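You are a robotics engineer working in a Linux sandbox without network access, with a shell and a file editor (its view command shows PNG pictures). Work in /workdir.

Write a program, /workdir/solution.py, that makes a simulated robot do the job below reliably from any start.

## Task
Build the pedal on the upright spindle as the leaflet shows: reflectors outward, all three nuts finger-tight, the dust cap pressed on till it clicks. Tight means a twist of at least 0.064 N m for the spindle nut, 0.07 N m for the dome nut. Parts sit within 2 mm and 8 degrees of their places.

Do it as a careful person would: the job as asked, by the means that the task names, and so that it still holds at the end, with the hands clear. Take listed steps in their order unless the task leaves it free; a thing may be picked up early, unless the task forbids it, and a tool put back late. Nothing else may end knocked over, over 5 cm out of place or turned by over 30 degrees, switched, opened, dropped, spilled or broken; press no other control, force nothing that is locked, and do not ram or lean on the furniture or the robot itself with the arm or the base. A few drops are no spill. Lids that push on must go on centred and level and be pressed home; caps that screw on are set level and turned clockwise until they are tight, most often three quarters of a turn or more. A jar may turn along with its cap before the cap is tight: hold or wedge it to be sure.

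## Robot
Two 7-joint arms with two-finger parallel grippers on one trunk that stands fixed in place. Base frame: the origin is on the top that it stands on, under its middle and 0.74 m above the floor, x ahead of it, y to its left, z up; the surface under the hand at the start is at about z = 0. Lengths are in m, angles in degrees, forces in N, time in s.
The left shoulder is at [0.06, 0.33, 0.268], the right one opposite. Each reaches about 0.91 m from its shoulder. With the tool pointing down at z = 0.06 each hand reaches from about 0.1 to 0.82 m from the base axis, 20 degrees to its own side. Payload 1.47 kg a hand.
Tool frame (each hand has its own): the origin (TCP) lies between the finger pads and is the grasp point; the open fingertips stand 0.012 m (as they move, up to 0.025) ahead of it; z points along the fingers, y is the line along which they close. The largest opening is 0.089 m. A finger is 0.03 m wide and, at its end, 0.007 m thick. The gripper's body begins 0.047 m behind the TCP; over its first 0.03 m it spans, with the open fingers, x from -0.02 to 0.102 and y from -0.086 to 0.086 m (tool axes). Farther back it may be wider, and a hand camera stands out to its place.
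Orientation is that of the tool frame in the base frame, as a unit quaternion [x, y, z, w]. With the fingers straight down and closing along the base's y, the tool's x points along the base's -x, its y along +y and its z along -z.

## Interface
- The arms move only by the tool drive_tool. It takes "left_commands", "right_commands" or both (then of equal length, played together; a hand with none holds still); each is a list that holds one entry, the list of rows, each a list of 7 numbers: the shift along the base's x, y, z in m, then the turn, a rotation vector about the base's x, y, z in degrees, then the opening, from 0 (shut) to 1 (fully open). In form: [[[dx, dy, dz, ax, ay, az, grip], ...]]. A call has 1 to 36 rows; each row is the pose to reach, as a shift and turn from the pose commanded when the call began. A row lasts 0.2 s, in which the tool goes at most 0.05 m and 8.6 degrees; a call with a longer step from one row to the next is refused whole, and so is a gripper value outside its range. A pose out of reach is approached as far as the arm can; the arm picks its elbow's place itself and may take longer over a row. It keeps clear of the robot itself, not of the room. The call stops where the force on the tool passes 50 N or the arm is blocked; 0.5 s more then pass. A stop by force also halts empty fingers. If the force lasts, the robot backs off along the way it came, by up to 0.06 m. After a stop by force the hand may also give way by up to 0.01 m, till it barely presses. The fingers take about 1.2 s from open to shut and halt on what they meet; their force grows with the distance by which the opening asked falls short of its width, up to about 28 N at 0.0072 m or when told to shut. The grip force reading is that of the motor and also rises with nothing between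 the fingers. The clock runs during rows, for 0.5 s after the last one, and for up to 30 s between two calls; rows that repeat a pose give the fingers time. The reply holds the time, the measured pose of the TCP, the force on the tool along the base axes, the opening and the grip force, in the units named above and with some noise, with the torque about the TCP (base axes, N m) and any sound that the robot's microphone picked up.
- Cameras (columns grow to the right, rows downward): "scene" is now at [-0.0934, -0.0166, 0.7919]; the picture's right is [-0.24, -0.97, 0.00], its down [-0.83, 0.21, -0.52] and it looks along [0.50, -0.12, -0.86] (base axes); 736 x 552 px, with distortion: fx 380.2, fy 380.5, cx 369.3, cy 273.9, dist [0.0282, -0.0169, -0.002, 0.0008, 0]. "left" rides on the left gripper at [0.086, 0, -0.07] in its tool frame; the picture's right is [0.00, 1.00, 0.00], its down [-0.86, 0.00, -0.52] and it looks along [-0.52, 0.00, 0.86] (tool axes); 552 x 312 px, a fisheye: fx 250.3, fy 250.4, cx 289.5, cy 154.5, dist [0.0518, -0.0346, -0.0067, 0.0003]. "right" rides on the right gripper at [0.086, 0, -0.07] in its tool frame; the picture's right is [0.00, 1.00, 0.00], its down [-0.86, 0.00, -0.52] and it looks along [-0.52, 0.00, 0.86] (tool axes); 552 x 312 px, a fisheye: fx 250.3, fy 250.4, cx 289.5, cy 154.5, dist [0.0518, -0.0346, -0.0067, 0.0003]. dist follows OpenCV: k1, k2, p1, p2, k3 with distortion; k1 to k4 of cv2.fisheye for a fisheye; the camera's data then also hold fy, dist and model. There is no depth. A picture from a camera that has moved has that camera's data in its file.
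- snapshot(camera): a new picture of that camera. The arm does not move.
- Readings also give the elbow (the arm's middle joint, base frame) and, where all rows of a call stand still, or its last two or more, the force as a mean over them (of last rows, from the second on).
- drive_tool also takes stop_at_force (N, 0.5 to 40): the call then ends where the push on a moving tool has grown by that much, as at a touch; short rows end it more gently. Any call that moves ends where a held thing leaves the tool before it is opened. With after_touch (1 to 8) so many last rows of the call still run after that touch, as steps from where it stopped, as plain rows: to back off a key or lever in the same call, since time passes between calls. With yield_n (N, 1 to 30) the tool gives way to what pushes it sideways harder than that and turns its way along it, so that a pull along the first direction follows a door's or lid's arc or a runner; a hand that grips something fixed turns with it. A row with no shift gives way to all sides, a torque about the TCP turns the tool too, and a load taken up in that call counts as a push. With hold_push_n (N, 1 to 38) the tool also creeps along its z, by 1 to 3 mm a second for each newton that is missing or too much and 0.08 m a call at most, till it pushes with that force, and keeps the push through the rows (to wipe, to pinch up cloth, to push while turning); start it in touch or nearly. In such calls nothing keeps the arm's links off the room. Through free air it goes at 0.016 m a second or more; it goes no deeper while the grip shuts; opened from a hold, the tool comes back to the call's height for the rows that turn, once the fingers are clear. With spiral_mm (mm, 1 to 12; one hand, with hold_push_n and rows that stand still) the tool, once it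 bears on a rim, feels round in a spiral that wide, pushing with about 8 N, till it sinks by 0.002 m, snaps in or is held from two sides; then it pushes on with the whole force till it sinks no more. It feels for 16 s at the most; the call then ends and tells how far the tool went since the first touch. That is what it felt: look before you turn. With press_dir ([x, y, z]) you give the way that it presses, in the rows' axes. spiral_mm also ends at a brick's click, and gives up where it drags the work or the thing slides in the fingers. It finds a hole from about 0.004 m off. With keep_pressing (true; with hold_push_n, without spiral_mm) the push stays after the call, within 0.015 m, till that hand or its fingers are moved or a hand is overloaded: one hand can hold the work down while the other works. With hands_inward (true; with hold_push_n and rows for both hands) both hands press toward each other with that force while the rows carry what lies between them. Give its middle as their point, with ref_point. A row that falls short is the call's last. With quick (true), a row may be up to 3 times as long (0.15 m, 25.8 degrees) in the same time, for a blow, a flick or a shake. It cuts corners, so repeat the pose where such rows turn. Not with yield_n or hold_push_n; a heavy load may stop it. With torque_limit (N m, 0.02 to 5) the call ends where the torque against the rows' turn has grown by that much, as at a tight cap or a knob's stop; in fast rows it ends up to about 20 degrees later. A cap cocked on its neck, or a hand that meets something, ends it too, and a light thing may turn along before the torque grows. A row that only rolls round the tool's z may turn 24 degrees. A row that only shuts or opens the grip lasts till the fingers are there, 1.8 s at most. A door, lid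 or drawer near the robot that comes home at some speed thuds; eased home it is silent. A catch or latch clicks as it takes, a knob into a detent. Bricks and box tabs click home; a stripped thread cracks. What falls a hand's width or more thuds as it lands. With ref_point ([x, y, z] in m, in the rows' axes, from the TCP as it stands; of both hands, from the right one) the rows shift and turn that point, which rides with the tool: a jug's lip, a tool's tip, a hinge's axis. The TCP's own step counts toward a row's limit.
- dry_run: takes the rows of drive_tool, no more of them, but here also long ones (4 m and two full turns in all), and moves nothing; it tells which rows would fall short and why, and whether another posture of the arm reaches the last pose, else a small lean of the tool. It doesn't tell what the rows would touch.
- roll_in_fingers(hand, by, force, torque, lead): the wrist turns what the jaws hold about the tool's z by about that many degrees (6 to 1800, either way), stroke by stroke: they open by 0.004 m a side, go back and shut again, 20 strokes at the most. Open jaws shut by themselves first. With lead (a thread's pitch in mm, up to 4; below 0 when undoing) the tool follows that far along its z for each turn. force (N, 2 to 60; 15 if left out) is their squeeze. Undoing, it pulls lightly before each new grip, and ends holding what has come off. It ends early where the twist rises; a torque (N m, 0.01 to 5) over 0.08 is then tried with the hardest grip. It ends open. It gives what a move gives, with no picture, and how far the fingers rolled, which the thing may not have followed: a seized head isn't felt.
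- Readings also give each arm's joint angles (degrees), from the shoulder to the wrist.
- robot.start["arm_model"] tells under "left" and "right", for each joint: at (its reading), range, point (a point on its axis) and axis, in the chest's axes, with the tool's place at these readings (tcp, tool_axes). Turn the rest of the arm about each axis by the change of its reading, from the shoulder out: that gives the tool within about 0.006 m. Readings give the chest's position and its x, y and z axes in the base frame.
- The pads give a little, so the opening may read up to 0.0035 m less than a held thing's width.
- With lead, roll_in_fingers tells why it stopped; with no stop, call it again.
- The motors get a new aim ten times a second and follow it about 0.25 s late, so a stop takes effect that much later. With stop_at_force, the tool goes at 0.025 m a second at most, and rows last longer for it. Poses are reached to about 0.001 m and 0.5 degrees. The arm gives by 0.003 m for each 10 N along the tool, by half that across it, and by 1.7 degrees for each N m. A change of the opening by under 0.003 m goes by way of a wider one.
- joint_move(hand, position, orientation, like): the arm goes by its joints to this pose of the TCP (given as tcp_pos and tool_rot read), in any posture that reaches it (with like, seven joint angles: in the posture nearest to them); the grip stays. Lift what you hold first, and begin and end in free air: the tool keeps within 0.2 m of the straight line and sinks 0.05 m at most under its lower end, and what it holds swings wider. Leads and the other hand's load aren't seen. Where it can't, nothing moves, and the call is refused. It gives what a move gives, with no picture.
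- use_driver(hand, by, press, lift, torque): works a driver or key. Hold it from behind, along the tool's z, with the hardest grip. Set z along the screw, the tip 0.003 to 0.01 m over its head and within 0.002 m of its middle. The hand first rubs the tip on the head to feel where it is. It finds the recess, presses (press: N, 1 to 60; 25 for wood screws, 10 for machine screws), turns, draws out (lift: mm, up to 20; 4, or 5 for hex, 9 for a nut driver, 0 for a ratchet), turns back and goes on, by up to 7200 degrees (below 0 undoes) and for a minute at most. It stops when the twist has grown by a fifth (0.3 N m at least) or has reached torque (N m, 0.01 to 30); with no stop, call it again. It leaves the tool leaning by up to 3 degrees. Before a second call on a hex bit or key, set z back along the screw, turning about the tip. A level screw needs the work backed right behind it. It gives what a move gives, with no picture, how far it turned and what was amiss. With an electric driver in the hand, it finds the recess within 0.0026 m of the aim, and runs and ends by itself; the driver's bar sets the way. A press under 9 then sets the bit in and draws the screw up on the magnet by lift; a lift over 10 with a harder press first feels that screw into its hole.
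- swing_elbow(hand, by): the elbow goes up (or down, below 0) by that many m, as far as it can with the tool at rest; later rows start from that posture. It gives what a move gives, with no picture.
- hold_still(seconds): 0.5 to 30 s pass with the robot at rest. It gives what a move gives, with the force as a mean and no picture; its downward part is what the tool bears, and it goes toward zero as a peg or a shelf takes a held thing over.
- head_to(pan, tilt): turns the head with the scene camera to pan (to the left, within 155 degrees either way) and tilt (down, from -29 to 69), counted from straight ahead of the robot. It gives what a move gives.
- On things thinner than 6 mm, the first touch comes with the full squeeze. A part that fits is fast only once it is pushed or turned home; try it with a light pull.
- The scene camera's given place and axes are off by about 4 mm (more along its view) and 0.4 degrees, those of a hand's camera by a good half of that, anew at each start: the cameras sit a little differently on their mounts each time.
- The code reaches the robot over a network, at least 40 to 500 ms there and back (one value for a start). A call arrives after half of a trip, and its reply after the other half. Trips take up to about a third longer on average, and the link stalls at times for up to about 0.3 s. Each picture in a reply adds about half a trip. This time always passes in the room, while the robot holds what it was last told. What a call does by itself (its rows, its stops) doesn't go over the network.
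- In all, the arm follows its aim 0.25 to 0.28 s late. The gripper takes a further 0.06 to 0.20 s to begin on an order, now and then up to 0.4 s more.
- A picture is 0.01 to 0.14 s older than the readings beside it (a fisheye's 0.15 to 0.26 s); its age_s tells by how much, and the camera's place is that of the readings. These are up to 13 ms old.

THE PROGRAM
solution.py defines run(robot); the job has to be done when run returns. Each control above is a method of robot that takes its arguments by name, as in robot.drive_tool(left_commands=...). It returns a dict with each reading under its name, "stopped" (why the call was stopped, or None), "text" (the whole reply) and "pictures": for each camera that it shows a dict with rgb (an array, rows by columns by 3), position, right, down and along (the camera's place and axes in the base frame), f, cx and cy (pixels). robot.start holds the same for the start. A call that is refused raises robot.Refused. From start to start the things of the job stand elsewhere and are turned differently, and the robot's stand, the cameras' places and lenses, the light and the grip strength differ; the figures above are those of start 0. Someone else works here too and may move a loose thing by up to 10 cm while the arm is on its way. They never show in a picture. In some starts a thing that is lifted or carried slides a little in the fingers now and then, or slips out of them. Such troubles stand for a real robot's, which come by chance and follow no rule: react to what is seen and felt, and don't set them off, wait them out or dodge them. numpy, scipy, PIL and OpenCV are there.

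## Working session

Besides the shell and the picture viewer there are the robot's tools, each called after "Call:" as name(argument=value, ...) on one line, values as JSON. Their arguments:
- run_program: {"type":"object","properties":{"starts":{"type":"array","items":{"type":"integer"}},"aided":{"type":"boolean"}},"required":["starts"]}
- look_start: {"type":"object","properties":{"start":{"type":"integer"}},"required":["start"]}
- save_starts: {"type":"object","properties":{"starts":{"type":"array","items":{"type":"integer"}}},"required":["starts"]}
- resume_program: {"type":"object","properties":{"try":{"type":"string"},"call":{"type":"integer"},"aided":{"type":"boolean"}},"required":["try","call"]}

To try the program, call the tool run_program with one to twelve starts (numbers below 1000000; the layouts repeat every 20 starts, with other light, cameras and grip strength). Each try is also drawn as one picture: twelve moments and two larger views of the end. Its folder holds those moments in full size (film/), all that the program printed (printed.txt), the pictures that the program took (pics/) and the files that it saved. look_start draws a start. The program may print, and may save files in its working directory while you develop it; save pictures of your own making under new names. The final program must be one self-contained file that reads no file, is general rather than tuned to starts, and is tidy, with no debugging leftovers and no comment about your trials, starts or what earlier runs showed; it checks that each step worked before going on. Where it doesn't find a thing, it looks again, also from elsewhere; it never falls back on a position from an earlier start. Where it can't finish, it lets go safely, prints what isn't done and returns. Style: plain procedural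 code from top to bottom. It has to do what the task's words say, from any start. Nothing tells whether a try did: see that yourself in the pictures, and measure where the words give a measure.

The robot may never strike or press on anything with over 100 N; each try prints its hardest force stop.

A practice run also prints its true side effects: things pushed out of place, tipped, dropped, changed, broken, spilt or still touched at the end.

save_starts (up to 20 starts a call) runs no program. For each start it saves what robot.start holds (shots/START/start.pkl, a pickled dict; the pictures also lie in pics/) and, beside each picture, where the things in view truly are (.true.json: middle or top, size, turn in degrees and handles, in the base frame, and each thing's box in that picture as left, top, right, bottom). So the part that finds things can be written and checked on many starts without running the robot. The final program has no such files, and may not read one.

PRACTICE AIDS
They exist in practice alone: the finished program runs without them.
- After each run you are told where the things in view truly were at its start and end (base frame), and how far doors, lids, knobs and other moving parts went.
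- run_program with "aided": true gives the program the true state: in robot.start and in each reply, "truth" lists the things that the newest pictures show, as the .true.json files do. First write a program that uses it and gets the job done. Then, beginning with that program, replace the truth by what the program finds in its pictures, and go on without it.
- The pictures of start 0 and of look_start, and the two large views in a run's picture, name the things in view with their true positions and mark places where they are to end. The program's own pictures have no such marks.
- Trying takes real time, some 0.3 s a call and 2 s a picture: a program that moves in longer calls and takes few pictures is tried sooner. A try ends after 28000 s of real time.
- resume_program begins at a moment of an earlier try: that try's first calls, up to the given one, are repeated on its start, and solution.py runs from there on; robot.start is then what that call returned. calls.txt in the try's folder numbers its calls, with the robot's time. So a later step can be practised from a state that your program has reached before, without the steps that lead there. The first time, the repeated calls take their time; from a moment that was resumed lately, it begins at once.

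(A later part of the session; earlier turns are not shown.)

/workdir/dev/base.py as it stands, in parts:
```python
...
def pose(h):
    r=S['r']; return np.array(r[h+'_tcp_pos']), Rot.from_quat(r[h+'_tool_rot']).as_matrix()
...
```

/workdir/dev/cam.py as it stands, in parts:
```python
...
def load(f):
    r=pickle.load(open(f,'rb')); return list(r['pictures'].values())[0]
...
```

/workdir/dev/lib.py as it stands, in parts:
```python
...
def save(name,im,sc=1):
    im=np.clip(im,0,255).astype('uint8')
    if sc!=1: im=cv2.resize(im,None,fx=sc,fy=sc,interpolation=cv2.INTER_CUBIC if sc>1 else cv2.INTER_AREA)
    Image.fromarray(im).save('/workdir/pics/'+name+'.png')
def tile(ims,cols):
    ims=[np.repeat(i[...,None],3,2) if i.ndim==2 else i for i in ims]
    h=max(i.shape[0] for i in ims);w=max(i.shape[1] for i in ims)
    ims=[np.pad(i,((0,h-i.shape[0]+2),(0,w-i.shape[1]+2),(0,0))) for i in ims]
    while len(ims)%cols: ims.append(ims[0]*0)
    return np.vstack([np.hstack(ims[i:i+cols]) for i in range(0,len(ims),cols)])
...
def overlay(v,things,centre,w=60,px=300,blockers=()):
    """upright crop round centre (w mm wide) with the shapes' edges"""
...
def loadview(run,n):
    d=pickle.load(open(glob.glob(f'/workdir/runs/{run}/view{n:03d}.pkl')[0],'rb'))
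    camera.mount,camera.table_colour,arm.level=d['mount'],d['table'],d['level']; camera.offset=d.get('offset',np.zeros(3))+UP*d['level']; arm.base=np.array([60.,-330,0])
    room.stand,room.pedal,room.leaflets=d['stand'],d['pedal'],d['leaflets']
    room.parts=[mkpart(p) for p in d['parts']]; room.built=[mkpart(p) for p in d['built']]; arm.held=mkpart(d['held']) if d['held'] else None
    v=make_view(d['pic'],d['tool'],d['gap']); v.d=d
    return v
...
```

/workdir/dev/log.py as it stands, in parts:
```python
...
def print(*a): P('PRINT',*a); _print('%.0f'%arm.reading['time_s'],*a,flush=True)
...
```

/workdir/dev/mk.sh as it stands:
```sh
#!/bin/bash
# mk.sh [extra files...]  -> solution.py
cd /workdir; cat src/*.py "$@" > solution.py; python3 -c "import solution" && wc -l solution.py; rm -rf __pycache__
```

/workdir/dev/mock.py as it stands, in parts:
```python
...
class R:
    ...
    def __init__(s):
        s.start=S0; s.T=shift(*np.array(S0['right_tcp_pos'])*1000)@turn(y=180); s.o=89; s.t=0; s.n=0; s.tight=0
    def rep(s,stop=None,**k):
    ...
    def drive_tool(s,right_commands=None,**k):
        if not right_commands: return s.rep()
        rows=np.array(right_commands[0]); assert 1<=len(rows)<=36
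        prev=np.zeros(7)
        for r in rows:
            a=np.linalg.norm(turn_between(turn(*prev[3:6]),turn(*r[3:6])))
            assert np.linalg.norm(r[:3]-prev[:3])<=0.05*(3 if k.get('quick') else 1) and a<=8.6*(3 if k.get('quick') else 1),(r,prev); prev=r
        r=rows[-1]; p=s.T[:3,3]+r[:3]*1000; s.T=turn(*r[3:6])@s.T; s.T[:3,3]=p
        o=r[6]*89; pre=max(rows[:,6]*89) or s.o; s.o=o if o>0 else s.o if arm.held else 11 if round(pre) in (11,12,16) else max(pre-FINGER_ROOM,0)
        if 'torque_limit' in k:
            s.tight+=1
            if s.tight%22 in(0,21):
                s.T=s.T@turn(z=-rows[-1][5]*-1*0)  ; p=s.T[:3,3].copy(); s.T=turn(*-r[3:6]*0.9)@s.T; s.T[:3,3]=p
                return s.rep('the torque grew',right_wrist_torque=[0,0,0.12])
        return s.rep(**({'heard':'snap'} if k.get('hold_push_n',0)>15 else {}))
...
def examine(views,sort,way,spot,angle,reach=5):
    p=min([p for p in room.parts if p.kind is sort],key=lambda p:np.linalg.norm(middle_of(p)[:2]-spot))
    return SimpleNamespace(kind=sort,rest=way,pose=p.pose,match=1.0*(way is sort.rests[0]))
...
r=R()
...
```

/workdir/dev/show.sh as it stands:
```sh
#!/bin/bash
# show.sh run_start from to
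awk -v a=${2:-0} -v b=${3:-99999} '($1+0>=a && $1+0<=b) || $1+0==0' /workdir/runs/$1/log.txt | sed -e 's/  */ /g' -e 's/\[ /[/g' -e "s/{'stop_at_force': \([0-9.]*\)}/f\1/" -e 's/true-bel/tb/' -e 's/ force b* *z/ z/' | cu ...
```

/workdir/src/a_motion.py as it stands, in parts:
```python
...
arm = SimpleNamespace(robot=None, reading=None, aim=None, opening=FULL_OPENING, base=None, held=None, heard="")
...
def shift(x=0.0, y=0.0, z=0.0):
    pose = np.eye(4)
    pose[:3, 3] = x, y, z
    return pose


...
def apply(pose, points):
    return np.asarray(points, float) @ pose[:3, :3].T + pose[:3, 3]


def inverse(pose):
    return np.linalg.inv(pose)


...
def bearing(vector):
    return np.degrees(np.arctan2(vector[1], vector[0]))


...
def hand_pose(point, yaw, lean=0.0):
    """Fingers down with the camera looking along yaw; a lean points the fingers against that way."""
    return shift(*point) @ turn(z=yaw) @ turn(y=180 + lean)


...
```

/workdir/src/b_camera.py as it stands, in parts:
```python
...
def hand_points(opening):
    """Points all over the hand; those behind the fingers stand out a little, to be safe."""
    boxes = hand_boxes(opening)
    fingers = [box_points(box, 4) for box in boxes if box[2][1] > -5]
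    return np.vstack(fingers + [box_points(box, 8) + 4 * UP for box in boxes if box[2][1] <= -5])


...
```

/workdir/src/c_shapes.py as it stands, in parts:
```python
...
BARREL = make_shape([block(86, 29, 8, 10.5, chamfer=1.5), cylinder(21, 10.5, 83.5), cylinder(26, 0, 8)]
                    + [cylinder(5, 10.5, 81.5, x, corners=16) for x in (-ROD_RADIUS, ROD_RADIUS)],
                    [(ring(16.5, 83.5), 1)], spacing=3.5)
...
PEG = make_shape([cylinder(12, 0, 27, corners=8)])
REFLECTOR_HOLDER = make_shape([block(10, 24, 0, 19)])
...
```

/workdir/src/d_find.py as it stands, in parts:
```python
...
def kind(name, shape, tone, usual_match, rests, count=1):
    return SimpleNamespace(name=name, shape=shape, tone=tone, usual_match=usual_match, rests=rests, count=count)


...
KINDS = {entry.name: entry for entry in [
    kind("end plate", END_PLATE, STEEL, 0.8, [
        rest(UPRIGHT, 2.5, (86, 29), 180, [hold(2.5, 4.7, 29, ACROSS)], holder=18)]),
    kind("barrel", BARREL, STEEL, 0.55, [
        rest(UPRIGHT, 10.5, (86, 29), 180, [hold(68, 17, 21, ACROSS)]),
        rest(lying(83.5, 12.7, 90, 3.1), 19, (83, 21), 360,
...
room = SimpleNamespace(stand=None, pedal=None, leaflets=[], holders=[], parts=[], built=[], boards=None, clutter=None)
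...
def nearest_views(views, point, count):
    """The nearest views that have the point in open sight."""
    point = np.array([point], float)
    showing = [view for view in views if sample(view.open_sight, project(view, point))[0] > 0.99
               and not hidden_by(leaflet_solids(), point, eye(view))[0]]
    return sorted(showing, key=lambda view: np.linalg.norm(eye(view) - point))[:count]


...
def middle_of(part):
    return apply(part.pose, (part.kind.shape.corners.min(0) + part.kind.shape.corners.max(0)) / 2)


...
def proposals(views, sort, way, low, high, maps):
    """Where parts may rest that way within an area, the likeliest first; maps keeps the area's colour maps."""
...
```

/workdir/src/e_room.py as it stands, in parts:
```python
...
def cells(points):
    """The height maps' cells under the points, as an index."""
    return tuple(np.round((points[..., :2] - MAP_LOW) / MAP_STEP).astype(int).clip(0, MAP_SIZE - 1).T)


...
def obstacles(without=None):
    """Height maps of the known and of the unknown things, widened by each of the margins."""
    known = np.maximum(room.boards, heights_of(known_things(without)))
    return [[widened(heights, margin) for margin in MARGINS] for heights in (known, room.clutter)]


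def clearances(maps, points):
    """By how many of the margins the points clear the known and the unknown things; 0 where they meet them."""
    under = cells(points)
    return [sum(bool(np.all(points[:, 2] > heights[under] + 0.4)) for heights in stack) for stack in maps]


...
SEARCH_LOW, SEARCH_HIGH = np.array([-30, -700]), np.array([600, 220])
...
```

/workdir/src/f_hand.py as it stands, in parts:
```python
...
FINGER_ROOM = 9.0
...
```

```bash
cd /workdir; export OMP_NUM_THREADS=1; python3 - <<'EOF'
s=open('/workdir/dev/mock.py').read()
import re
i=s.index("        o=r[6]*89;"); j=s.index("\n",i)
s=s[:i]+"""        o=r[6]*89; pre=max(rows[:,6]*89) or s.told
        s.o=o if o>0 else s.o if pre==0 else 11 if round(pre) in (16,17) else max(pre-FINGER_ROOM,0); s.told=o"""+s[j:]
s=s.replace("s.tight=0","s.tight=0; s.told=89")
open('/workdir/dev/mock.py','w').write(s)
EOF
dev/mk.sh dev/log.py;  timeout 100 python3 dev/mock.py | tail -12; dev/mk.sh dev/log.py dev/inject.py
```

```text
2088 solution.py
971 The pedal is built.
973 END real 41 cpu 41
973 calls 973
2127 solution.py
```

Call:
run_program(starts=[2,3,7,9], aided=true)

```text
start 2: the program ran to its end; ended at 793 s after 584 calls; force stops 0; side effects: none; picture: runs/022_start2/film.png
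truly, at the start (base frame, m): large bearing middle [0.233, -0.06, 0.025], turned -84.0 degrees; pedal barrel middle [0.427, -0.255, 0.042], turned 81.0 degrees; small bearing middle [0.24, -0.128, 0.025], turned -84.0 degrees; brass washer middle [0.293, -0.054, 0.023], turned -84.0 degrees; pedal end plate middle [0.274, -0.386, 0.019], turned -90.0 degrees; rubber tread middle [0.128, -0.441, 0.031], turned 73.0 degrees; amber reflector middle [0.328, -0.418, 0.041], turned 0.0 degrees; rubber tread middle [0.365, -0.266, 0.031], turned -23.0 degrees; amber reflector middle [0.328, -0.354, 0.041], turned 0.0 degrees; spindle nut middle [0.3, -0.122, 0.025], turned -84.0 degrees; dust cap middle [0.125, -0.077, 0.01], turned -81.0 degrees; dome nut middle [0.19, -0.275, 0.007], turned -63.0 degrees; dome nut middle [0.304, -0.263, 0.013], turned 100.0 degrees; spoke guard middle [0.401, 0.06, 0.077], turned -90.0 degrees; shiny twenty-eight-tooth sprocket middle [0.353, 0.06, 0.065], turned -90.0 degrees; peg board middle [0.306, -0.386, 0.012], turned -90.0 degrees
truly, at the end (base frame, m): large bearing middle [0.233, -0.06, 0.025], turned -84.0 degrees; pedal barrel middle [0.355, -0.064, 0.047], turned -79.0 degrees; small bearing middle [0.24, -0.128, 0.025], turned -84.0 degrees; brass washer middle [0.293, -0.054, 0.023], turned -84.0 degrees; pedal end plate middle [0.274, -0.386, 0.019], turned -90.0 degrees; rubber tread middle [0.128, -0.441, 0.031], turned 73.0 degrees; amber reflector middle [0.328, -0.418, 0.041], turned 0.0 degrees; rubber tread middle [0.365, -0.266, 0.031], turned -23.0 degrees; amber reflector middle [0.328, -0.354, 0.041], turned 0.0 degrees; spindle nut middle [0.3, -0.122, 0.025], turned -84.0 degrees; dust cap middle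 [0.125, -0.077, 0.01], turned -81.0 degrees; dome nut middle [0.19, -0.275, 0.007], turned -63.0 degrees; dome nut middle [0.298, -0.283, 0.006], turned -119.0 degrees; peg board middle [0.303, 0.438, 0.015], turned -90.0 degrees; peg board middle [0.306, -0.386, 0.012], turned -90.0 degrees; lockring middle [0.203, 0.35, 0.007], turned -90.0 degrees
149 Trying again: the hand can't get at the dome nut.
169 Trying again: the hand can't get at the dome nut.
185 Trying again: the hand can't get at the dome nut.
204 Trying again: the hand can't get at the dome nut.
361 Trying again: the hand can't get at the dome nut.
382 Trying again: the hand can't get at the dome nut.
406 Trying again: the hand can't get at the dome nut.
430 Trying again: the hand can't get at the dome nut.
438 STEP FAILED large bearing the large bearing could not be fitted [([0.233, -0.06, 0.025], -84.0, 0)]
471 Trying again: dropped barrel.
771 STEP FAILED barrel a barrel was not found [([0.355, -0.064, 0.047], -79.0, 99)]
771 Not done: barrel, small bearing, washer, spindle nut, tread, tread, reflector, reflector, end plate, dome nut, dome nut, dust cap, because a barrel was not found.
793 END real 764 cpu 196

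start 3: the program ran to its end; ended at 2762 s after 2060 calls; force stops 0; side effects: cog block was pushed out of place; picture: runs/022_start3/film.png
truly, at the start (base frame, m): large bearing middle [0.308, -0.002, 0.025], turned -91.0 degrees; pedal barrel middle [0.286, -0.145, 0.043], turned 6.0 degrees; small bearing middle [0.307, -0.07, 0.025], turned -91.0 degrees; brass washer middle [0.368, -0.004, 0.023], turned -91.0 degrees; pedal end plate middle [0.347, -0.322, 0.019], turned -105.0 degrees; rubber tread middle [0.464, -0.168, 0.031], turned 4.0 degrees; amber reflector middle [0.39, -0.367, 0.041], turned -15.0 degrees; rubber tread middle [0.177, -0.11, 0.031], turned 180.0 degrees; amber reflector middle [0.407, -0.305, 0.041], turned -15.0 degrees; spindle nut middle [0.367, -0.072, 0.025], turned -91.0 degrees; dust cap middle [0.088, -0.081, 0.01], turned -144.0 degrees; dome nut middle [0.435, -0.131, 0.007], turned 126.0 degrees; dome nut middle [0.393, -0.397, 0.017], turned -141.0 degrees; spoke guard middle [0.451, 0.11, 0.077], turned -90.0 degrees; shiny twenty-eight-tooth sprocket middle [0.403, 0.11, 0.065], turned -90.0 degrees; shiny sixteen-tooth sprocket middle [0.354, 0.11, 0.041], turned -90.0 degrees
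truly, at the end (base frame, m): large bearing middle [0.343, 0.031, 0.003], turned -55.0 degrees; pedal barrel middle [0.214, -0.064, 0.013], turned 30.0 degrees; small bearing middle [0.307, -0.075, 0.025], turned -90.0 degrees; brass washer middle [0.367, -0.008, 0.023], turned -90.0 degrees; pedal end plate middle [0.347, -0.322, 0.019], turned -105.0 degrees; rubber tread middle [0.464, -0.168, 0.031], turned 4.0 degrees; amber reflector middle [0.39, -0.367, 0.041], turned -15.0 degrees; rubber tread middle [0.177, -0.11, 0.031], turned 180.0 degrees; amber reflector middle [0.407, -0.305, 0.041], turned -15.0 degrees; spindle nut middle [0.367, -0.076, 0.025], turned -90.0 degrees; dust cap middle [0.088, -0.081, 0.01], turned -144.0 degrees; dome nut middle [0.435, -0.131, 0.007], turned 126.0 degrees; dome nut middle [0.393, -0.397, 0.017], turned -141.0 degrees; peg board middle [0.377, -0.331, 0.012], turned -105.0 degrees; leaflet middle [0.447, -0.71, 0.133], turned -90.0 degrees; lockring middle [0.253, 0.4, 0.007], turned -90.0 degrees
238 Trying again: dropped large bearing.
409 Trying again: the large bearing is not where it was.
457 Trying again: the hand can't get at the large bearing.
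484 Trying again: a finger met something beside the large bearing.
497 Trying again: the hand can't get at the large bearing.
514 Trying again: the hand can't get at the large bearing.
530 Trying again: the hand can't get at the large bearing.
546 Trying again: the hand can't get at the large bearing.
574 Trying again: a finger met something beside the large bearing.
586 Trying again: the hand can't get at the large bearing.
602 Trying again: the hand can't get at the large bearing.
607 STEP FAILED large bearing the large bearing could not be fitted [([0.343, 0.031, 0.003], -55.0, 180)]
640 Trying again: dropped barrel.
1670 Trying again: the barrel could not be picked up.
2743 STEP FAILED barrel a barrel was not found [([0.214, -0.064, 0.013], 30.0, 93)]
2743 Not done: barrel, small bearing, washer, spindle nut, tread, tread, reflector, reflector, end plate, dome nut, dome nut, dust cap, because a barrel was not found.
2762 END real 2943 cpu 607

start 7: the program ran to its end; ended at 605 s after 453 calls; force stops 0; side effects: none; picture: runs/022_start7/film.png
truly, at the start (base frame, m): large bearing middle [0.237, 0.024, 0.025], turned -85.0 degrees; pedal barrel middle [0.113, -0.132, 0.042], turned 2.0 degrees; small bearing middle [0.243, -0.044, 0.025], turned -85.0 degrees; brass washer middle [0.297, 0.028, 0.023], turned -85.0 degrees; pedal end plate middle [0.226, -0.303, 0.019], turned -83.0 degrees; rubber tread middle [0.204, -0.421, 0.012], turned -157.0 degrees; amber reflector middle [0.283, -0.329, 0.041], turned 7.0 degrees; rubber tread middle [0.404, -0.28, 0.031], turned -59.0 degrees; amber reflector middle [0.276, -0.265, 0.041], turned 7.0 degrees; spindle nut middle [0.302, -0.039, 0.025], turned -85.0 degrees; dust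 cap middle [0.403, -0.197, 0.01], turned -25.0 degrees; dome nut middle [0.223, -0.175, 0.007], turned 36.0 degrees; dome nut middle [0.472, -0.385, 0.007], turned 134.0 degrees; leaflet middle [0.568, -0.117, 0.133], turned -93.0 degrees; spoke guard middle [0.401, 0.16, 0.077], turned -90.0 degrees; shiny twenty-eight-tooth sprocket middle [0.353, 0.16, 0.065], turned -90.0 degrees
truly, at the end (base frame, m): large bearing middle [0.298, -0.13, 0.039], turned -93.0 degrees; pedal barrel middle [0.231, -0.147, 0.013], turned -6.0 degrees; small bearing middle [0.243, -0.044, 0.025], turned -85.0 degrees; brass washer middle [0.297, 0.028, 0.023], turned -85.0 degrees; pedal end plate middle [0.226, -0.303, 0.019], turned -83.0 degrees; rubber tread middle [0.204, -0.421, 0.012], turned -157.0 degrees; amber reflector middle [0.283, -0.329, 0.041], turned 7.0 degrees; rubber tread middle [0.404, -0.28, 0.031], turned -59.0 degrees; amber reflector middle [0.276, -0.265, 0.041], turned 7.0 degrees; spindle nut middle [0.302, -0.039, 0.025], turned -85.0 degrees; dust cap middle [0.403, -0.197, 0.01], turned -25.0 degrees; dome nut middle [0.216, -0.132, 0.006], turned -14.0 degrees; dome nut middle [0.472, -0.385, 0.007], turned 134.0 degrees; leaflet middle [0.397, -0.66, 0.133], turned -90.0 degrees; lockring middle [0.203, 0.45, 0.007], turned -90.0 degrees; axle end cap middle [0.203, 0.37, 0.01], turned -90.0 degrees
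155 Trying again: dropped large bearing.
320 Trying again: dropped barrel.
584 STEP FAILED barrel a barrel was not found [([0.231, -0.147, 0.013], -6.0, 93)]
584 Not done: barrel, small bearing, washer, spindle nut, tread, tread, reflector, reflector, end plate, dome nut, dome nut, dust cap, because a barrel was not found.
605 END real 607 cpu 140

start 9: the program ran to its end; ended at 10201 s after 6793 calls; force stops 0; side effects: none; picture: runs/022_start9/film.png
truly, at the start (base frame, m): large bearing middle [0.194, -0.222, 0.025], turned -86.0 degrees; pedal barrel middle [0.147, -0.467, 0.042], turned -56.0 degrees; small bearing middle [0.199, -0.29, 0.025], turned -86.0 degrees; brass washer middle [0.254, -0.218, 0.023], turned -86.0 degrees; pedal end plate middle [0.326, -0.535, 0.019], turned -90.0 degrees; rubber tread middle [0.272, -0.634, 0.031], turned 12.0 degrees; amber reflector middle [0.38, -0.567, 0.041], turned 0.0 degrees; rubber tread middle [0.159, -0.588, 0.031], turned 168.0 degrees; amber reflector middle [0.38, -0.503, 0.041], turned 0.0 degrees; spindle nut middle [0.258, -0.286, 0.025], turned -86.0 degrees; dust cap middle [0.283, -0.375, 0.01], turned -54.0 degrees; dome nut middle [0.428, -0.556, 0.017], turned 59.0 degrees; dome nut middle [0.281, -0.581, 0.017], turned -146.0 degrees; spoke guard middle [0.451, -0.09, 0.077], turned -90.0 degrees; shiny twenty-eight-tooth sprocket middle [0.403, -0.09, 0.065], turned -90.0 degrees; sprocket spacer middle [0.449, 0.032, 0.027], turned -90.0 degrees
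truly, at the end (base frame, m): large bearing middle [0.348, -0.38, 0.039], turned -145.0 degrees; pedal barrel middle [0.101, -0.518, 0.013], turned -67.0 degrees; small bearing middle [0.199, -0.29, 0.025], turned -86.0 degrees; brass washer middle [0.254, -0.218, 0.023], turned -86.0 degrees; pedal end plate middle [0.326, -0.535, 0.019], turned -90.0 degrees; rubber tread middle [0.272, -0.634, 0.031], turned 12.0 degrees; amber reflector middle [0.38, -0.567, 0.041], turned 0.0 degrees; rubber tread middle [0.159, -0.588, 0.031], turned 168.0 degrees; amber reflector middle [0.38, -0.503, 0.041], turned 0.0 degrees; spindle nut middle [0.258, -0.286, 0.025], turned -86.0 degrees; dust cap middle [0.283, -0.375, 0.01], turned -54.0 degrees; dome nut middle [0.428, -0.556, 0.017], turned 59.0 degrees; dome nut middle [0.281, -0.581, 0.017], turned -146.0 degrees; peg board middle [0.358, -0.535, 0.012], turned -90.0 degrees; white seal middle [0.184, -0.755, 0.019], turned -90.0 degrees; circuit board middle [0.1, -0.721, 0.023], turned -90.0 degrees
191 Trying again: dropped large bearing.
399 Trying again: dropped barrel.
1886 Trying again: the barrel could not be picked up.
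3280 Trying again: the barrel could not be picked up.
4660 Trying again: the barrel could not be picked up.
6029 Trying again: the barrel could not be picked up.
7414 Trying again: the barrel could not be picked up.
8796 Trying again: the barrel could not be picked up.
10180 Trying again: the barrel could not be picked up.
10198 STEP FAILED barrel the barrel could not be fitted [([0.101, -0.518, 0.013], -67.0, 93)]
10198 Not done: barrel, small bearing, washer, spindle nut, tread, tread, reflector, reflector, end plate, dome nut, dome nut, dust cap, because the barrel could not be fitted.
10201 END real 9716 cpu 1934
```

```bash
cd /workdir; dev/show.sh 022_start2 100 360 190 | grep -v dry: | cut -c1-175 | head -48
```

```text
 106.5 mount [-0.3 -1.3 -0.2] offset [-0.5 -0.3 0.3] stand [298.3 -230.6 0. ] yaw -0.0 leaflets 3 real 155 cpu 48
 106.5 end plate 274 -386 1.03 ; barrel 427 -255 0.96 ; tread 365 -266 1.08 ; tread 128 -441 0.91 ; dust cap 125 -77 1.03 ; reflector 327 -419 1.08 ; reflector 328 -354 1.03 ;
 106.5 clear_round_spindle
 149.1 close dome nut views 21 [304.2 -263.5 12.5] yaw 37 match 0.96 tb [-0.2 0.5 0.5] yaw 100.0 tilt 0
 149.1 grip None
 149.1 grip None
 149.1 grip None
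 149.1 grip None
 149.1 drag
 149.1 TROUBLE the hand can't get at the dome nut
 149.1 PRINT Trying again: the hand can't get at the dome nut.
 149.1 free_hand
 157.5 clear_round_spindle
 169.1 close dome nut views 24 [304.1 -263.8 12.5] yaw -12 match 0.74 tb [-0.1 0.8 0.5] yaw 100.0 tilt 0
 169.1 grip None
 169.1 grip None
 169.1 grip None
 169.1 grip None
 169.1 drag
 169.1 TROUBLE the hand can't get at the dome nut
 169.1 PRINT Trying again: the hand can't get at the dome nut.
 169.1 free_hand
 174.3 clear_round_spindle
 185.1 close dome nut views 27 [304. -263.8 12.5] yaw -14 match 0.70 tb [-0. 0.8 0.5] yaw 100.0 tilt 0
 185.1 grip None
 185.1 grip None
 185.1 grip None
 185.1 grip None
 185.1 drag
 185.1 TROUBLE the hand can't get at the dome nut
 185.1 PRINT Trying again: the hand can't get at the dome nut.
 185.1 free_hand
 193.2 clear_round_spindle
 204.1 close dome nut views 30 [304.3 -263.8 12.5] yaw -16 match 0.79 tb [-0.3 0.8 0.5] yaw 100.0 tilt 0
 204.1 grip None
 204.1 grip None
 204.1 grip None
 204.1 grip None
 204.1 drag
 204.1 TROUBLE the hand can't get at the dome nut
 204.1 PRINT Trying again: the hand can't get at the dome nut.
 204.1 free_hand
 211.4 clear_round_spindle
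 222.5 close dome nut views 33 [304.4 -263.8 12.5] yaw 43 match 0.80 tb [-0.4 0.8 0.5] yaw 100.0 tilt 0
 222.5 grip None
 222.5 grip None
 222.5 grip None
 222.5 grip None
```

```bash
cd /workdir; dev/show.sh 022_start3 95 520 190 | grep -v -E "dry:|grip None" | cut -c1-175 | head -60
```

```text
 114.4 mount [0.6 0.2 1. ] offset [-0.6 0. 0.2] stand [348.1 -180.2 0. ] yaw -0.0 leaflets 3 real 161 cpu 47
 114.4 end plate 346 -322 1.07 ; barrel 286 -145 0.81 ; tread 463 -167 1.12 ; tread 177 -110 1.06 ; dust cap 88 -80 0.97 ; reflector 390 -368 1.00 ; reflector 407 -305 1.11 ; 
 114.4 clear_round_spindle
 156.8 close barrel views 21 [282.7 -146. 41.8] yaw 5 match 0.73 tb [3.3 1. 1.2] yaw 6.0 tilt 5
 156.8 grip yaw -175 lean 0 point [0. 0. 7.9] roll -3 clear [5, 6]
 172.3 held view 25 0.42 d [0.3 0.1 -0.1] rot [0. 0.2 -0.4] foot [285.2 -144.9 33.5] tb [3. 0.8 0.8] yaw 6.0 tilt 5
 172.3 picked gap 20.9 lean [-0. -0.] foot [285.2 -144.9 33.5] tb [3. 0.8 0.8] yaw 6.0 tilt 5
 172.3 put_down 0.0
 176.9 held view 26 0.57 d [5.3 0.1 0. ] rot [0.1 4.7 0.2] foot [178.8 -7.5 21.3] tb [0.2 0.5 1.2] yaw 30.0 tilt 5
 182.2 > f2.5 row 11 z 75.8 side [0.1 -0.4] F [-0.7, 0.0, 0.4] T [-0.02, 0.01, 0.02] gap 20.9 foot [180.3 -5.3 0.1] tb [0.7 0.3 1.4] yaw 30.0 tilt 5
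 185.0 search
 206.1 fit_large_bearing
 220.7 close large bearing views 32 [308.2 -2.3 25. ] yaw 2 match 1.74 tb [-0.2 0.3 0. ] yaw -91.0 tilt 0
 220.7 grip yaw -73 lean -0 point [0. 0. 19.4] roll -43 clear [6, 6]
 235.7 held view 36 0.62 d [-0.2 0.2 -0.2] rot [-0. -0.2 -0. ] foot [305.9 -2.5 47.8] tb [0.1 0.5 0.2] yaw -91.0 tilt 0
 235.7 picked gap 21.7 lean [-0. -0.] foot [305.9 -2.5 47.8] tb [0.1 0.5 0.2] yaw -91.0 tilt 0
 238.0 INJECT large bearing at [321. -32.1 181.5]
 238.0 TROUBLE dropped large bearing
 238.0 PRINT Trying again: dropped large bearing.
 238.0 free_hand
 240.1 take_stock
 310.2 mount [0.6 0.2 1. ] offset [-0.6 0. 0.2] stand [348.1 -180.2 0. ] yaw -0.0 leaflets 3 real 314 cpu 66
 310.2 end plate 346 -322 1.07 ; tread 463 -167 1.12 ; tread 177 -110 1.06 ; dust cap 88 -80 0.97 ; reflector 390 -368 1.00 ; reflector 407 -305 1.11 ; small bearing 306 -70 1
 310.2 TRUTH [(array([336., 35., 8.]), -11.0, 150)]
 310.2 clear_round_spindle
 310.2 fit_large_bearing
 337.7 close large bearing views 52 [335.8 33.9 3. ] yaw -1 match 0.87 tb [0.2 1.1 5. ] yaw -11.0 tilt 150
 337.7 drag
 354.4 > f3 row 8 z 42.0 side [-0.7 2.3] F [0.5, 1.2, 1.4] T [0.02, -0.01, -0.01] gap 0.1 
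 359.9 > {'hold_push_n': 4} z 28.0 side [-79.1 -1.4] F [2.3, -0.1, 4.1] T [-0.03, -0.06, 0.01] gap 0.1 
 363.8 search
 399.9 close large bearing views 60 [333.2 35.5 3. ] yaw 1 match 1.06 tb [9.8 -4.5 0. ] yaw -55.0 tilt 180
 399.9 grip yaw -89 lean 30 point [-7. 0. 19.4] roll -2 clear [1, 6]
 408.6 TROUBLE the large bearing is not where it was
 408.6 PRINT Trying again: the large bearing is not where it was.
 420.9 close large bearing views 64 NOT THERE [333.2 35.5 3. ] yaw 1 match 1.06 tb [9.8 -4.5 0. ] yaw -55.0 tilt 180
 420.9 search
 457.0 close large bearing views 72 [343. 30.5 3. ] yaw 4 match 1.43 tb [-0. 0.5 -0. ] yaw -55.0 tilt 180
 457.0 drag
 457.0 TROUBLE the hand can't get at the large bearing
 457.0 PRINT Trying again: the hand can't get at the large bearing.
 457.0 free_hand
 461.3 clear_round_spindle
 461.3 fit_large_bearing
 472.4 close large bearing views 75 [342.9 30.7 3. ] yaw 1 match 1.06 tb [0.1 0.3 0. ] yaw -55.0 tilt 180
 472.4 grip yaw -89 lean 30 point [-12. 0. 19.4] roll -46 clear [1, 6]
 482.7 > f5 row 3 z 45.8 side [1.1 -0.8] F [0.1, -1.2, 0.0] T [0.0, -0.01, 0.01] gap 30.5 
 483.6 TROUBLE a finger met something beside the large bearing
 483.6 PRINT Trying again: a finger met something beside the large bearing.
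 497.3 close large bearing views 79 [343. 30.6 3. ] yaw 1 match 1.30 tb [0. 0.4 0. ] yaw -55.0 tilt 180
 497.3 drag
 497.3 TROUBLE the hand can't get at the large bearing
 497.3 PRINT Trying again: the hand can't get at the large bearing.
 497.3 free_hand
 501.8 clear_round_spindle
 501.8 fit_large_bearing
 513.5 close large bearing views 82 [343. 30.7 3. ] yaw 4 match 1.14 tb [0. 0.3 0. ] yaw -55.0 tilt 180
 513.5 drag
 513.5 TROUBLE the hand can't get at the large bearing
 513.5 PRINT Trying again: the hand can't get at the large bearing.
```

```bash
cd /workdir; export OMP_NUM_THREADS=1; grep -c slipped runs/022*/log.txt; grep -h -B3 "left the tool" runs/0{18,19,20}*/printed.txt | sed -e 's/  */ /g' | cut -c1-200 | head -8; cat > dev/pv.py <<'EOF'
exec(open('/workdir/dev/lib.py').read())
ims=[]
for a in sys.argv[2:]:
    r,n=a.split(':'); d=pickle.load(open(f'/workdir/runs/{r}/view{int(n):03d}.pkl','rb')); ims.append(d['pic']['rgb'].astype(float))
save('pv',tile(ims,int(sys.argv[1])))
EOF
grep -h -E "close barrel|TRUTH" runs/022_start{2,7}/log.txt | sed -e 's/  */ /g' | cut -c1-150; ls runs/022_start{2,7}/maps*; python3 dev/pv.py 2 022_start2:21 022_start2:22 022_start3:72 022_start3:73
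```

```text
runs/022_start2/log.txt:0
runs/022_start3/log.txt:0
runs/022_start7/log.txt:0
runs/022_start9/log.txt:0
1058.8 stroke 4 axis [ 346.5 -101.8 123.2] F [-0.4, 1.0, 0.4] T [-0.01, 0.0, -0.02] gap 0.1 true-bel [ -66.5 43.8 -117.2] yaw 161.0 tilt 90 | barrel true-bel [ 1.4 -0.2 0.3] yaw -92.0 tilt 0
1098.4 stroke 8 axis [ 346.5 -101.8 122.1] F [0.0, -0.1, -0.2] T [0.0, 0.04, 0.0] gap 0.0 true-bel [ -66.5 43.8 -116.1] yaw 161.0 tilt 90 | barrel true-bel [ 1.4 -0.2 0.3] yaw -92.0 tilt 0
1138.1 stroke 12 axis [ 346.5 -101.8 121. ] F [0.2, 0.0, 0.5] T [-0.01, 0.03, 0.0] gap 0.0 true-bel [ -66.5 43.8 -115. ] yaw 161.0 tilt 90 | barrel true-bel [ 1.4 -0.2 0.3] yaw -92.0 tilt 0
1174.7 > {'torque_limit': 0.12} row 3 (right hand): the held thing left the tool; the commanded pose is now the measured o z 142.2 F [0.5, 0.7, 0.5] T [-0.02, 0.01, 0.01] gap 0.0 
 451.5 close barrel views 60 [ 427.1 -255.5 41.7] yaw 81 match 1.17 true-bel [-0.1 0.5 0.3] yaw 81.0 tilt 0
 550.8 TRUTH [(array([355., -64., 47.]), -79.0, 99)]
 222.8 TRUTH [(array([266., -20., 13.]), -102.0, 0)]
 301.1 close barrel views 50 [ 113.4 -132.2 41.7] yaw 2 match 1.28 true-bel [-0.4 0.2 0.3] yaw 2.0 tilt 0
 389.4 TRUTH [(array([ 231., -147., 13.]), -6.0, 93)]
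runs/022_start2/maps021.pkl
runs/022_start2/maps080.pkl
runs/022_start7/maps021.pkl
runs/022_start7/maps041.pkl
runs/022_start7/maps070.pkl
```

View /workdir/pics/pv.png

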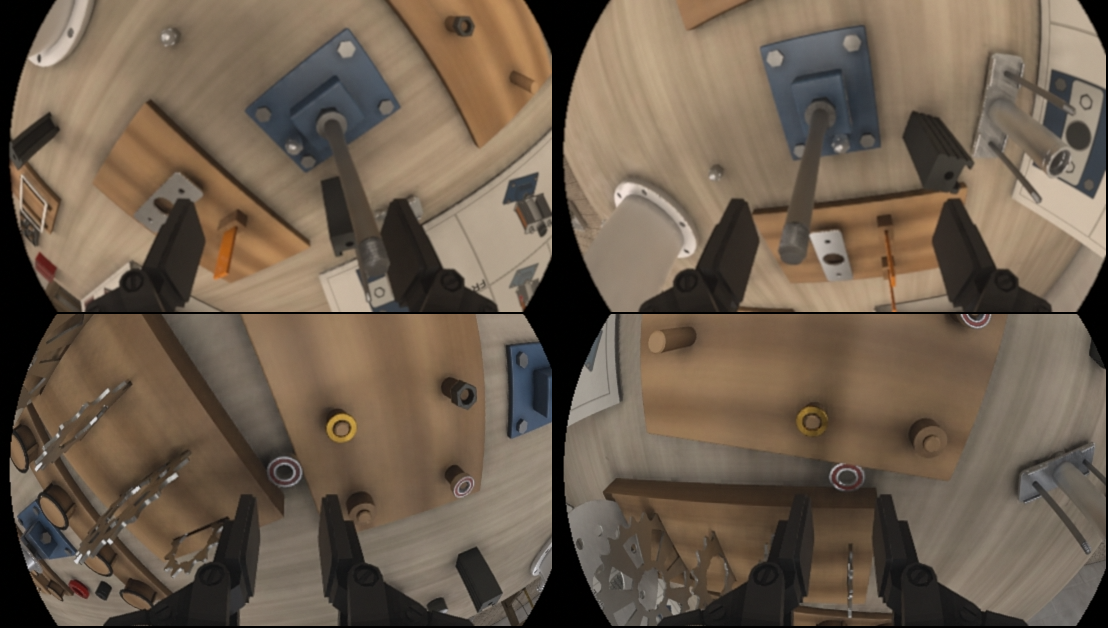

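```bash
cd /workdir; dev/show.sh 022_start9 380 800 170 | grep -v -E "dry:|grip None|mount|end plate" | head -44; dev/show.sh 022_start3 640 2760 170 | grep -E "close|grip yaw|put_down|drag" | head -24
```

```text
 395.1 held view 54 0.50 d [-0.4 0.4 0.1] rot [-0.1 -0.3 0.6] foot [147.3 -467.3 20.4] tb [0.5 0.3 -0.2] yaw -56.0 tilt 0
 395.1 picked gap 20.7 lean [-0. -0.] foot [147.3 -467.3 20.4] tb [0.5 0.3 -0.2] yaw -56.0 tilt 0
 399.1 > {} {'heard': 'thud'} z 230.0 side [146.9 35.5] F [-0.1, 0.4, 0.1] T [0.03, 0.0, -0.02] gap 34.3 
 399.1 INJECT barrel at [294.7 -431.6 230. ]
 399.1 TROUBLE dropped barrel
 399.1 PRINT Trying again: dropped barrel.
 399.1 free_hand
 401.4 take_stock
 493.1 TRUTH [(array([101., -518., 13.]), -67.0, 93)]
 493.1 fit_barrel
 531.2 close barrel views 70 NOT THERE [325.6 -535. 51.8] yaw 90 match 0.53 tb [-224.6 17. -38.8] yaw -67.0 tilt 93
 531.2 search
 686.4 close barrel views 93 NOT THERE [325.7 -534.9 51.8] yaw 90 match 0.53 tb [-224.7 16.9 -38.8] yaw -67.0 tilt 93
 686.4 search
 758.5 close barrel views 121 NOT THERE [346.7 -323.1 51.8] yaw 75 match 0.53 tb [-132.7 259.1 -38.8] yaw 30.0 tilt 93
 803.1 close barrel views 129 NOT THERE [346.7 -323. 51.8] yaw 75 match 0.51 tb [-132.7 259. -38.8] yaw 30.0 tilt 93
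 942.5 close barrel views 152 NOT THERE [346.6 -322.8 51.8] yaw 75 match 0.52 tb [-132.6 258.8 -38.8] yaw 30.0 tilt 93
1076.0 close barrel views 175 NOT THERE [346.6 -323. 51.8] yaw 75 match 0.52 tb [-132.6 259. -38.8] yaw 30.0 tilt 93
1207.8 close barrel views 198 NOT THERE [346.6 -322.9 51.8] yaw 75 match 0.51 tb [-132.6 258.9 -38.8] yaw 30.0 tilt 93
1340.6 close barrel views 221 NOT THERE [346.7 -322.9 51.8] yaw 75 match 0.53 tb [-132.7 258.9 -38.8] yaw 30.0 tilt 93
1382.6 close barrel views 229 NOT THERE [346.6 -322.8 51.8] yaw 75 match 0.51 tb [-132.6 258.8 -38.8] yaw 30.0 tilt 93
1427.2 close barrel views 237 NOT THERE [346.6 -322.7 51.8] yaw 75 match 0.50 tb [-132.6 258.7 -38.8] yaw 30.0 tilt 93
1571.3 close barrel views 260 NOT THERE [346.6 -322.9 51.8] yaw 75 match 0.51 tb [-132.6 258.9 -38.8] yaw 30.0 tilt 93
1708.0 close barrel views 283 NOT THERE [346.5 -323. 51.8] yaw 75 match 0.51 tb [-132.5 259. -38.8] yaw 30.0 tilt 93
1851.5 close barrel views 306 NOT THERE [346.6 -322.9 51.8] yaw 75 match 0.50 tb [-132.6 258.9 -38.8] yaw 30.0 tilt 93
1988.0 close barrel views 329 NOT THERE [346.6 -323.2 51.8] yaw 75 match 0.51 tb [-132.6 259.2 -38.8] yaw 30.0 tilt 93
2128.3 close barrel views 352 NOT THERE [346.7 -322.9 51.8] yaw 75 match 0.52 tb [-132.7 258.9 -38.8] yaw 30.0 tilt 93
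2269.7 close barrel views 375 NOT THERE [346.5 -323. 51.8] yaw 75 match 0.52 tb [-132.5 259. -38.8] yaw 30.0 tilt 93
2407.8 close barrel views 398 NOT THERE [346.6 -322.8 51.8] yaw 75 match 0.51 tb [-132.6 258.8 -38.8] yaw 30.0 tilt 93
2543.9 close barrel views 421 NOT THERE [346.5 -322.8 51.8] yaw 75 match 0.51 tb [-132.5 258.8 -38.8] yaw 30.0 tilt 93
```

```bash
cd /workdir; export OMP_NUM_THREADS=1; cat > dev/t36.py <<'EOF'
exec(open('/workdir/dev/lib.py').read())
sort=KINDS['barrel']; way=sort.rests[1]; ims=[]
for run,first,c in (('022_start7',55,(231,-147)),('022_start9',55,(101,-518)),('022_start3',None,(214,-64)),('022_start2',65,(355,-64))):
    if first is None: first=106
    V=[loadview(run,n) for n in range(first,first+15)]
    best=max((examine(V,sort,way,np.array(c,float),a,8) for a in range(0,180,20)),key=lambda p:p.match)
    ang=bearing((best.pose@inverse(way.pose))[:3,0])
    print(run,best.match,middle_of(best),ang)
    pr=proposals(V,sort,way,SEARCH_LOW,SEARCH_HIGH,{})
    print([(round(t,2),tuple(s.astype(int)),a) for t,s,a in pr if np.linalg.norm(s-c)<30],[round(t,2) for t,s,a in pr])
    for v in nearest_views(V,[*c,13],4): ims.append(overlay(v,[(BARREL,best.pose)],[*c,15],130,270))
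save('t36',tile(ims,4))
EOF
python3 dev/t36.py | sed -e 's/np.[a-z0-9]*(\([^)]*\))/\1/g'
```

```text
022_start7 0.7715022818678303 [ 231.09 -146.82   12.7 ] 83.89670742460632
[] [0.88, 0.79, 0.76, 0.75, 0.75, 0.72, 0.7, 0.68, 0.68, 0.67, 0.67, 0.65, 0.65, 0.64, 0.63, 0.63]
022_start9 0.5676201741689223 [ 102.35 -516.57   12.7 ] -156.63484966171592
[] [1.02, 0.87, 0.79, 0.78, 0.73, 0.73, 0.71, 0.7, 0.69, 0.69, 0.69, 0.68, 0.68, 0.67, 0.67, 0.66]
022_start3 0.7444856785795532 [213.09 -63.94  12.7 ] -59.73456816614097
[] [0.82, 0.8, 0.76, 0.71, 0.69, 0.69, 0.67, 0.66, 0.66, 0.66, 0.65, 0.65, 0.64, 0.64, 0.63, 0.63]
022_start2 0.2319588392554905 [358.62 -59.06  12.7 ] -81.21549992253213
[(0.93, (356, -52), 100), (0.81, (356, -48), 100)] [0.93, 0.88, 0.84, 0.81, 0.81, 0.78, 0.76, 0.75, 0.75, 0.73, 0.71, 0.71, 0.71, 0.7, 0.69, 0.69]
```

View /workdir/pics/t36.png

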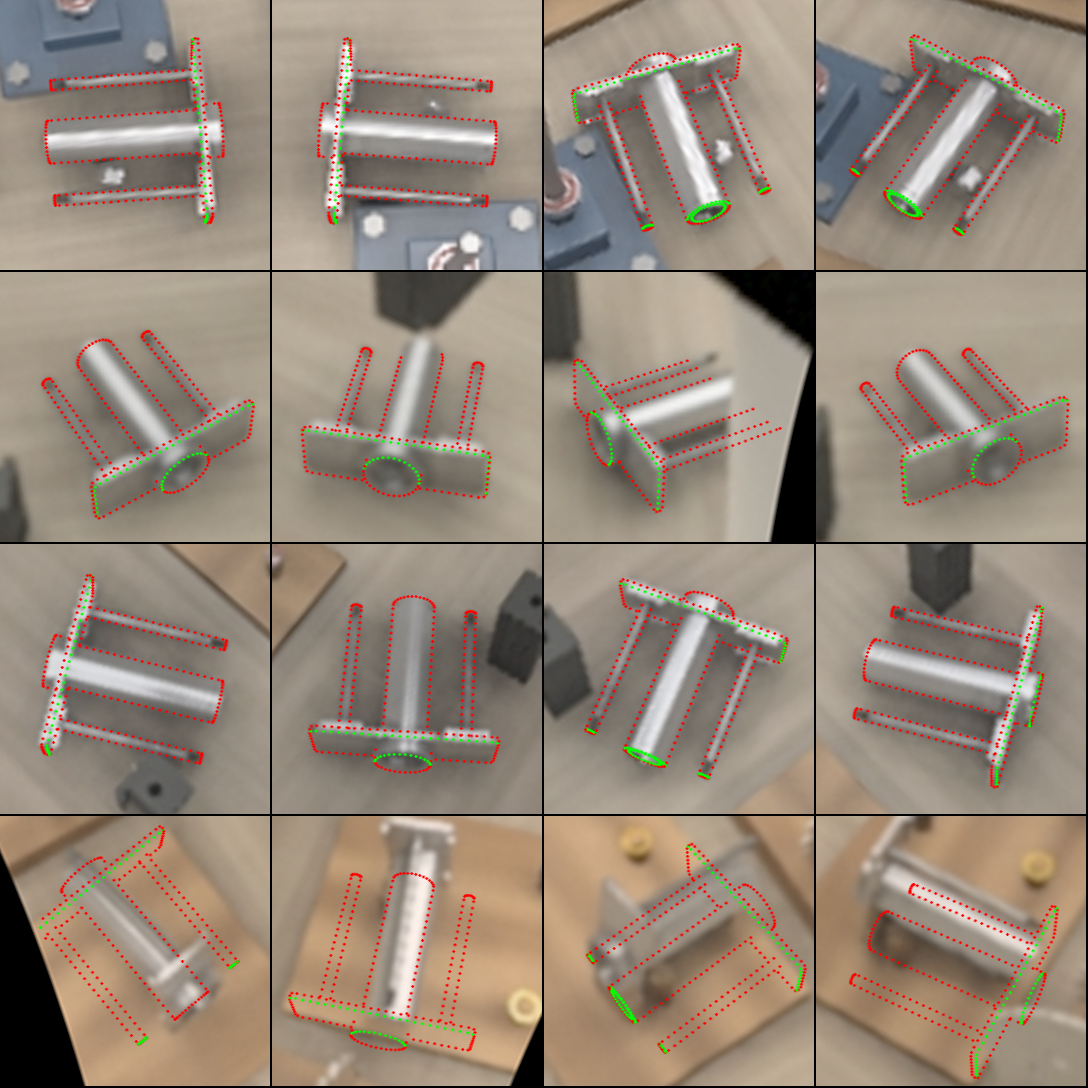

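```bash
cd /workdir; export OMP_NUM_THREADS=1; cat >> dev/lib.py <<'EOF'
def loadstate(run,n):
    global proven_route
    v=loadview(run,n); arm.aim=v.tool; arm.opening=v.opening
    f=[f for f in sorted(glob.glob(f'/workdir/runs/{run}/maps*.pkl')) if int(f[-7:-4])<=n][-1]
    room.boards,room.clutter=pickle.load(open(f,'rb'))
    room.holders=[]
    for peg,p in v.d.get('holders',[]):
        own=[q for q in room.parts if np.linalg.norm(q.pose[:2,3]-p[:2,3])<3]
        room.holders.append((PEG if peg else REFLECTOR_HOLDER,p,own[0] if own else 0))
    arm.reading={'right_tcp_pos':v.tool[:3,3]/1000,'right_tool_rot':Rotation.from_matrix(v.tool[:3,:3]).as_quat(),'right_joint angles':[0]*7,'right_opening':v.opening/1000}
    proven_route=lambda *a:True
    return v
def nearpart(x,y): return min(room.parts,key=lambda p:np.linalg.norm(middle_of(p)[:2]-(x,y)))
def showmaps(p,r=60):
    m=obstacles(p); c=cells(middle_of(p)); sl=np.s_[c[0]-r:c[0]+r,c[1]-r:c[1]+r]
    return [cv2.resize(np.sqrt(h[sl][::-1,::-1])*22,(360,360),interpolation=0) for h in (m[0][0],m[1][0])]
EOF
cat > dev/t37.py <<'EOF'
exec(open('/workdir/dev/lib.py').read())
ims=[]
for run,n,xy in (('022_start2',24,(304,-263)),('022_start3',77,(343,30))):
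    loadstate(run,n); p=nearpart(*xy); ims+=showmaps(p); m=obstacles(p)
    top=np.array([*middle_of(p)[:2],apply(p.pose,p.kind.shape.corners)[:,2].max()+2])
    print([(yaw,lean,clearances(m,apply(hand_pose(top, yaw, lean) @ shift(15 * (lean > 0), 0, -25),hand_points(0)))) for yaw,lean in product(range(0,360,15),(0,20,40,55)) if clearances(m,apply(hand_pose(top, yaw, lean) @ shift(15 * (lean > 0), 0, -25),hand_points(0)))[0]>0])
save('t37',tile(ims,2))
EOF
python3 dev/t37.py
```

```text
[(180, 55, [2, 0]), (195, 40, [2, 0]), (195, 55, [3, 0]), (210, 40, [2, 0]), (210, 55, [4, 0]), (225, 40, [4, 4]), (225, 55, [4, 0]), (240, 40, [4, 6]), (240, 55, [2, 6]), (255, 40, [1, 6]), (270, 40, [3, 6])]
[(60, 40, [1, 0]), (60, 55, [1, 0]), (75, 40, [1, 1]), (75, 55, [2, 0]), (90, 40, [2, 1]), (90, 55, [3, 0]), (105, 40, [1, 1]), (105, 55, [2, 0]), (120, 40, [1, 1]), (120, 55, [1, 0]), (240, 20, [1, 0]), (255, 20, [2, 0]), (255, 40, [1, 0]), (270, 20, [3, 0]), (270, 40, [2, 0]), (285, 20, [2, 0]), (285, 40, [1, 0]), (300, 20, [1, 0])]
```

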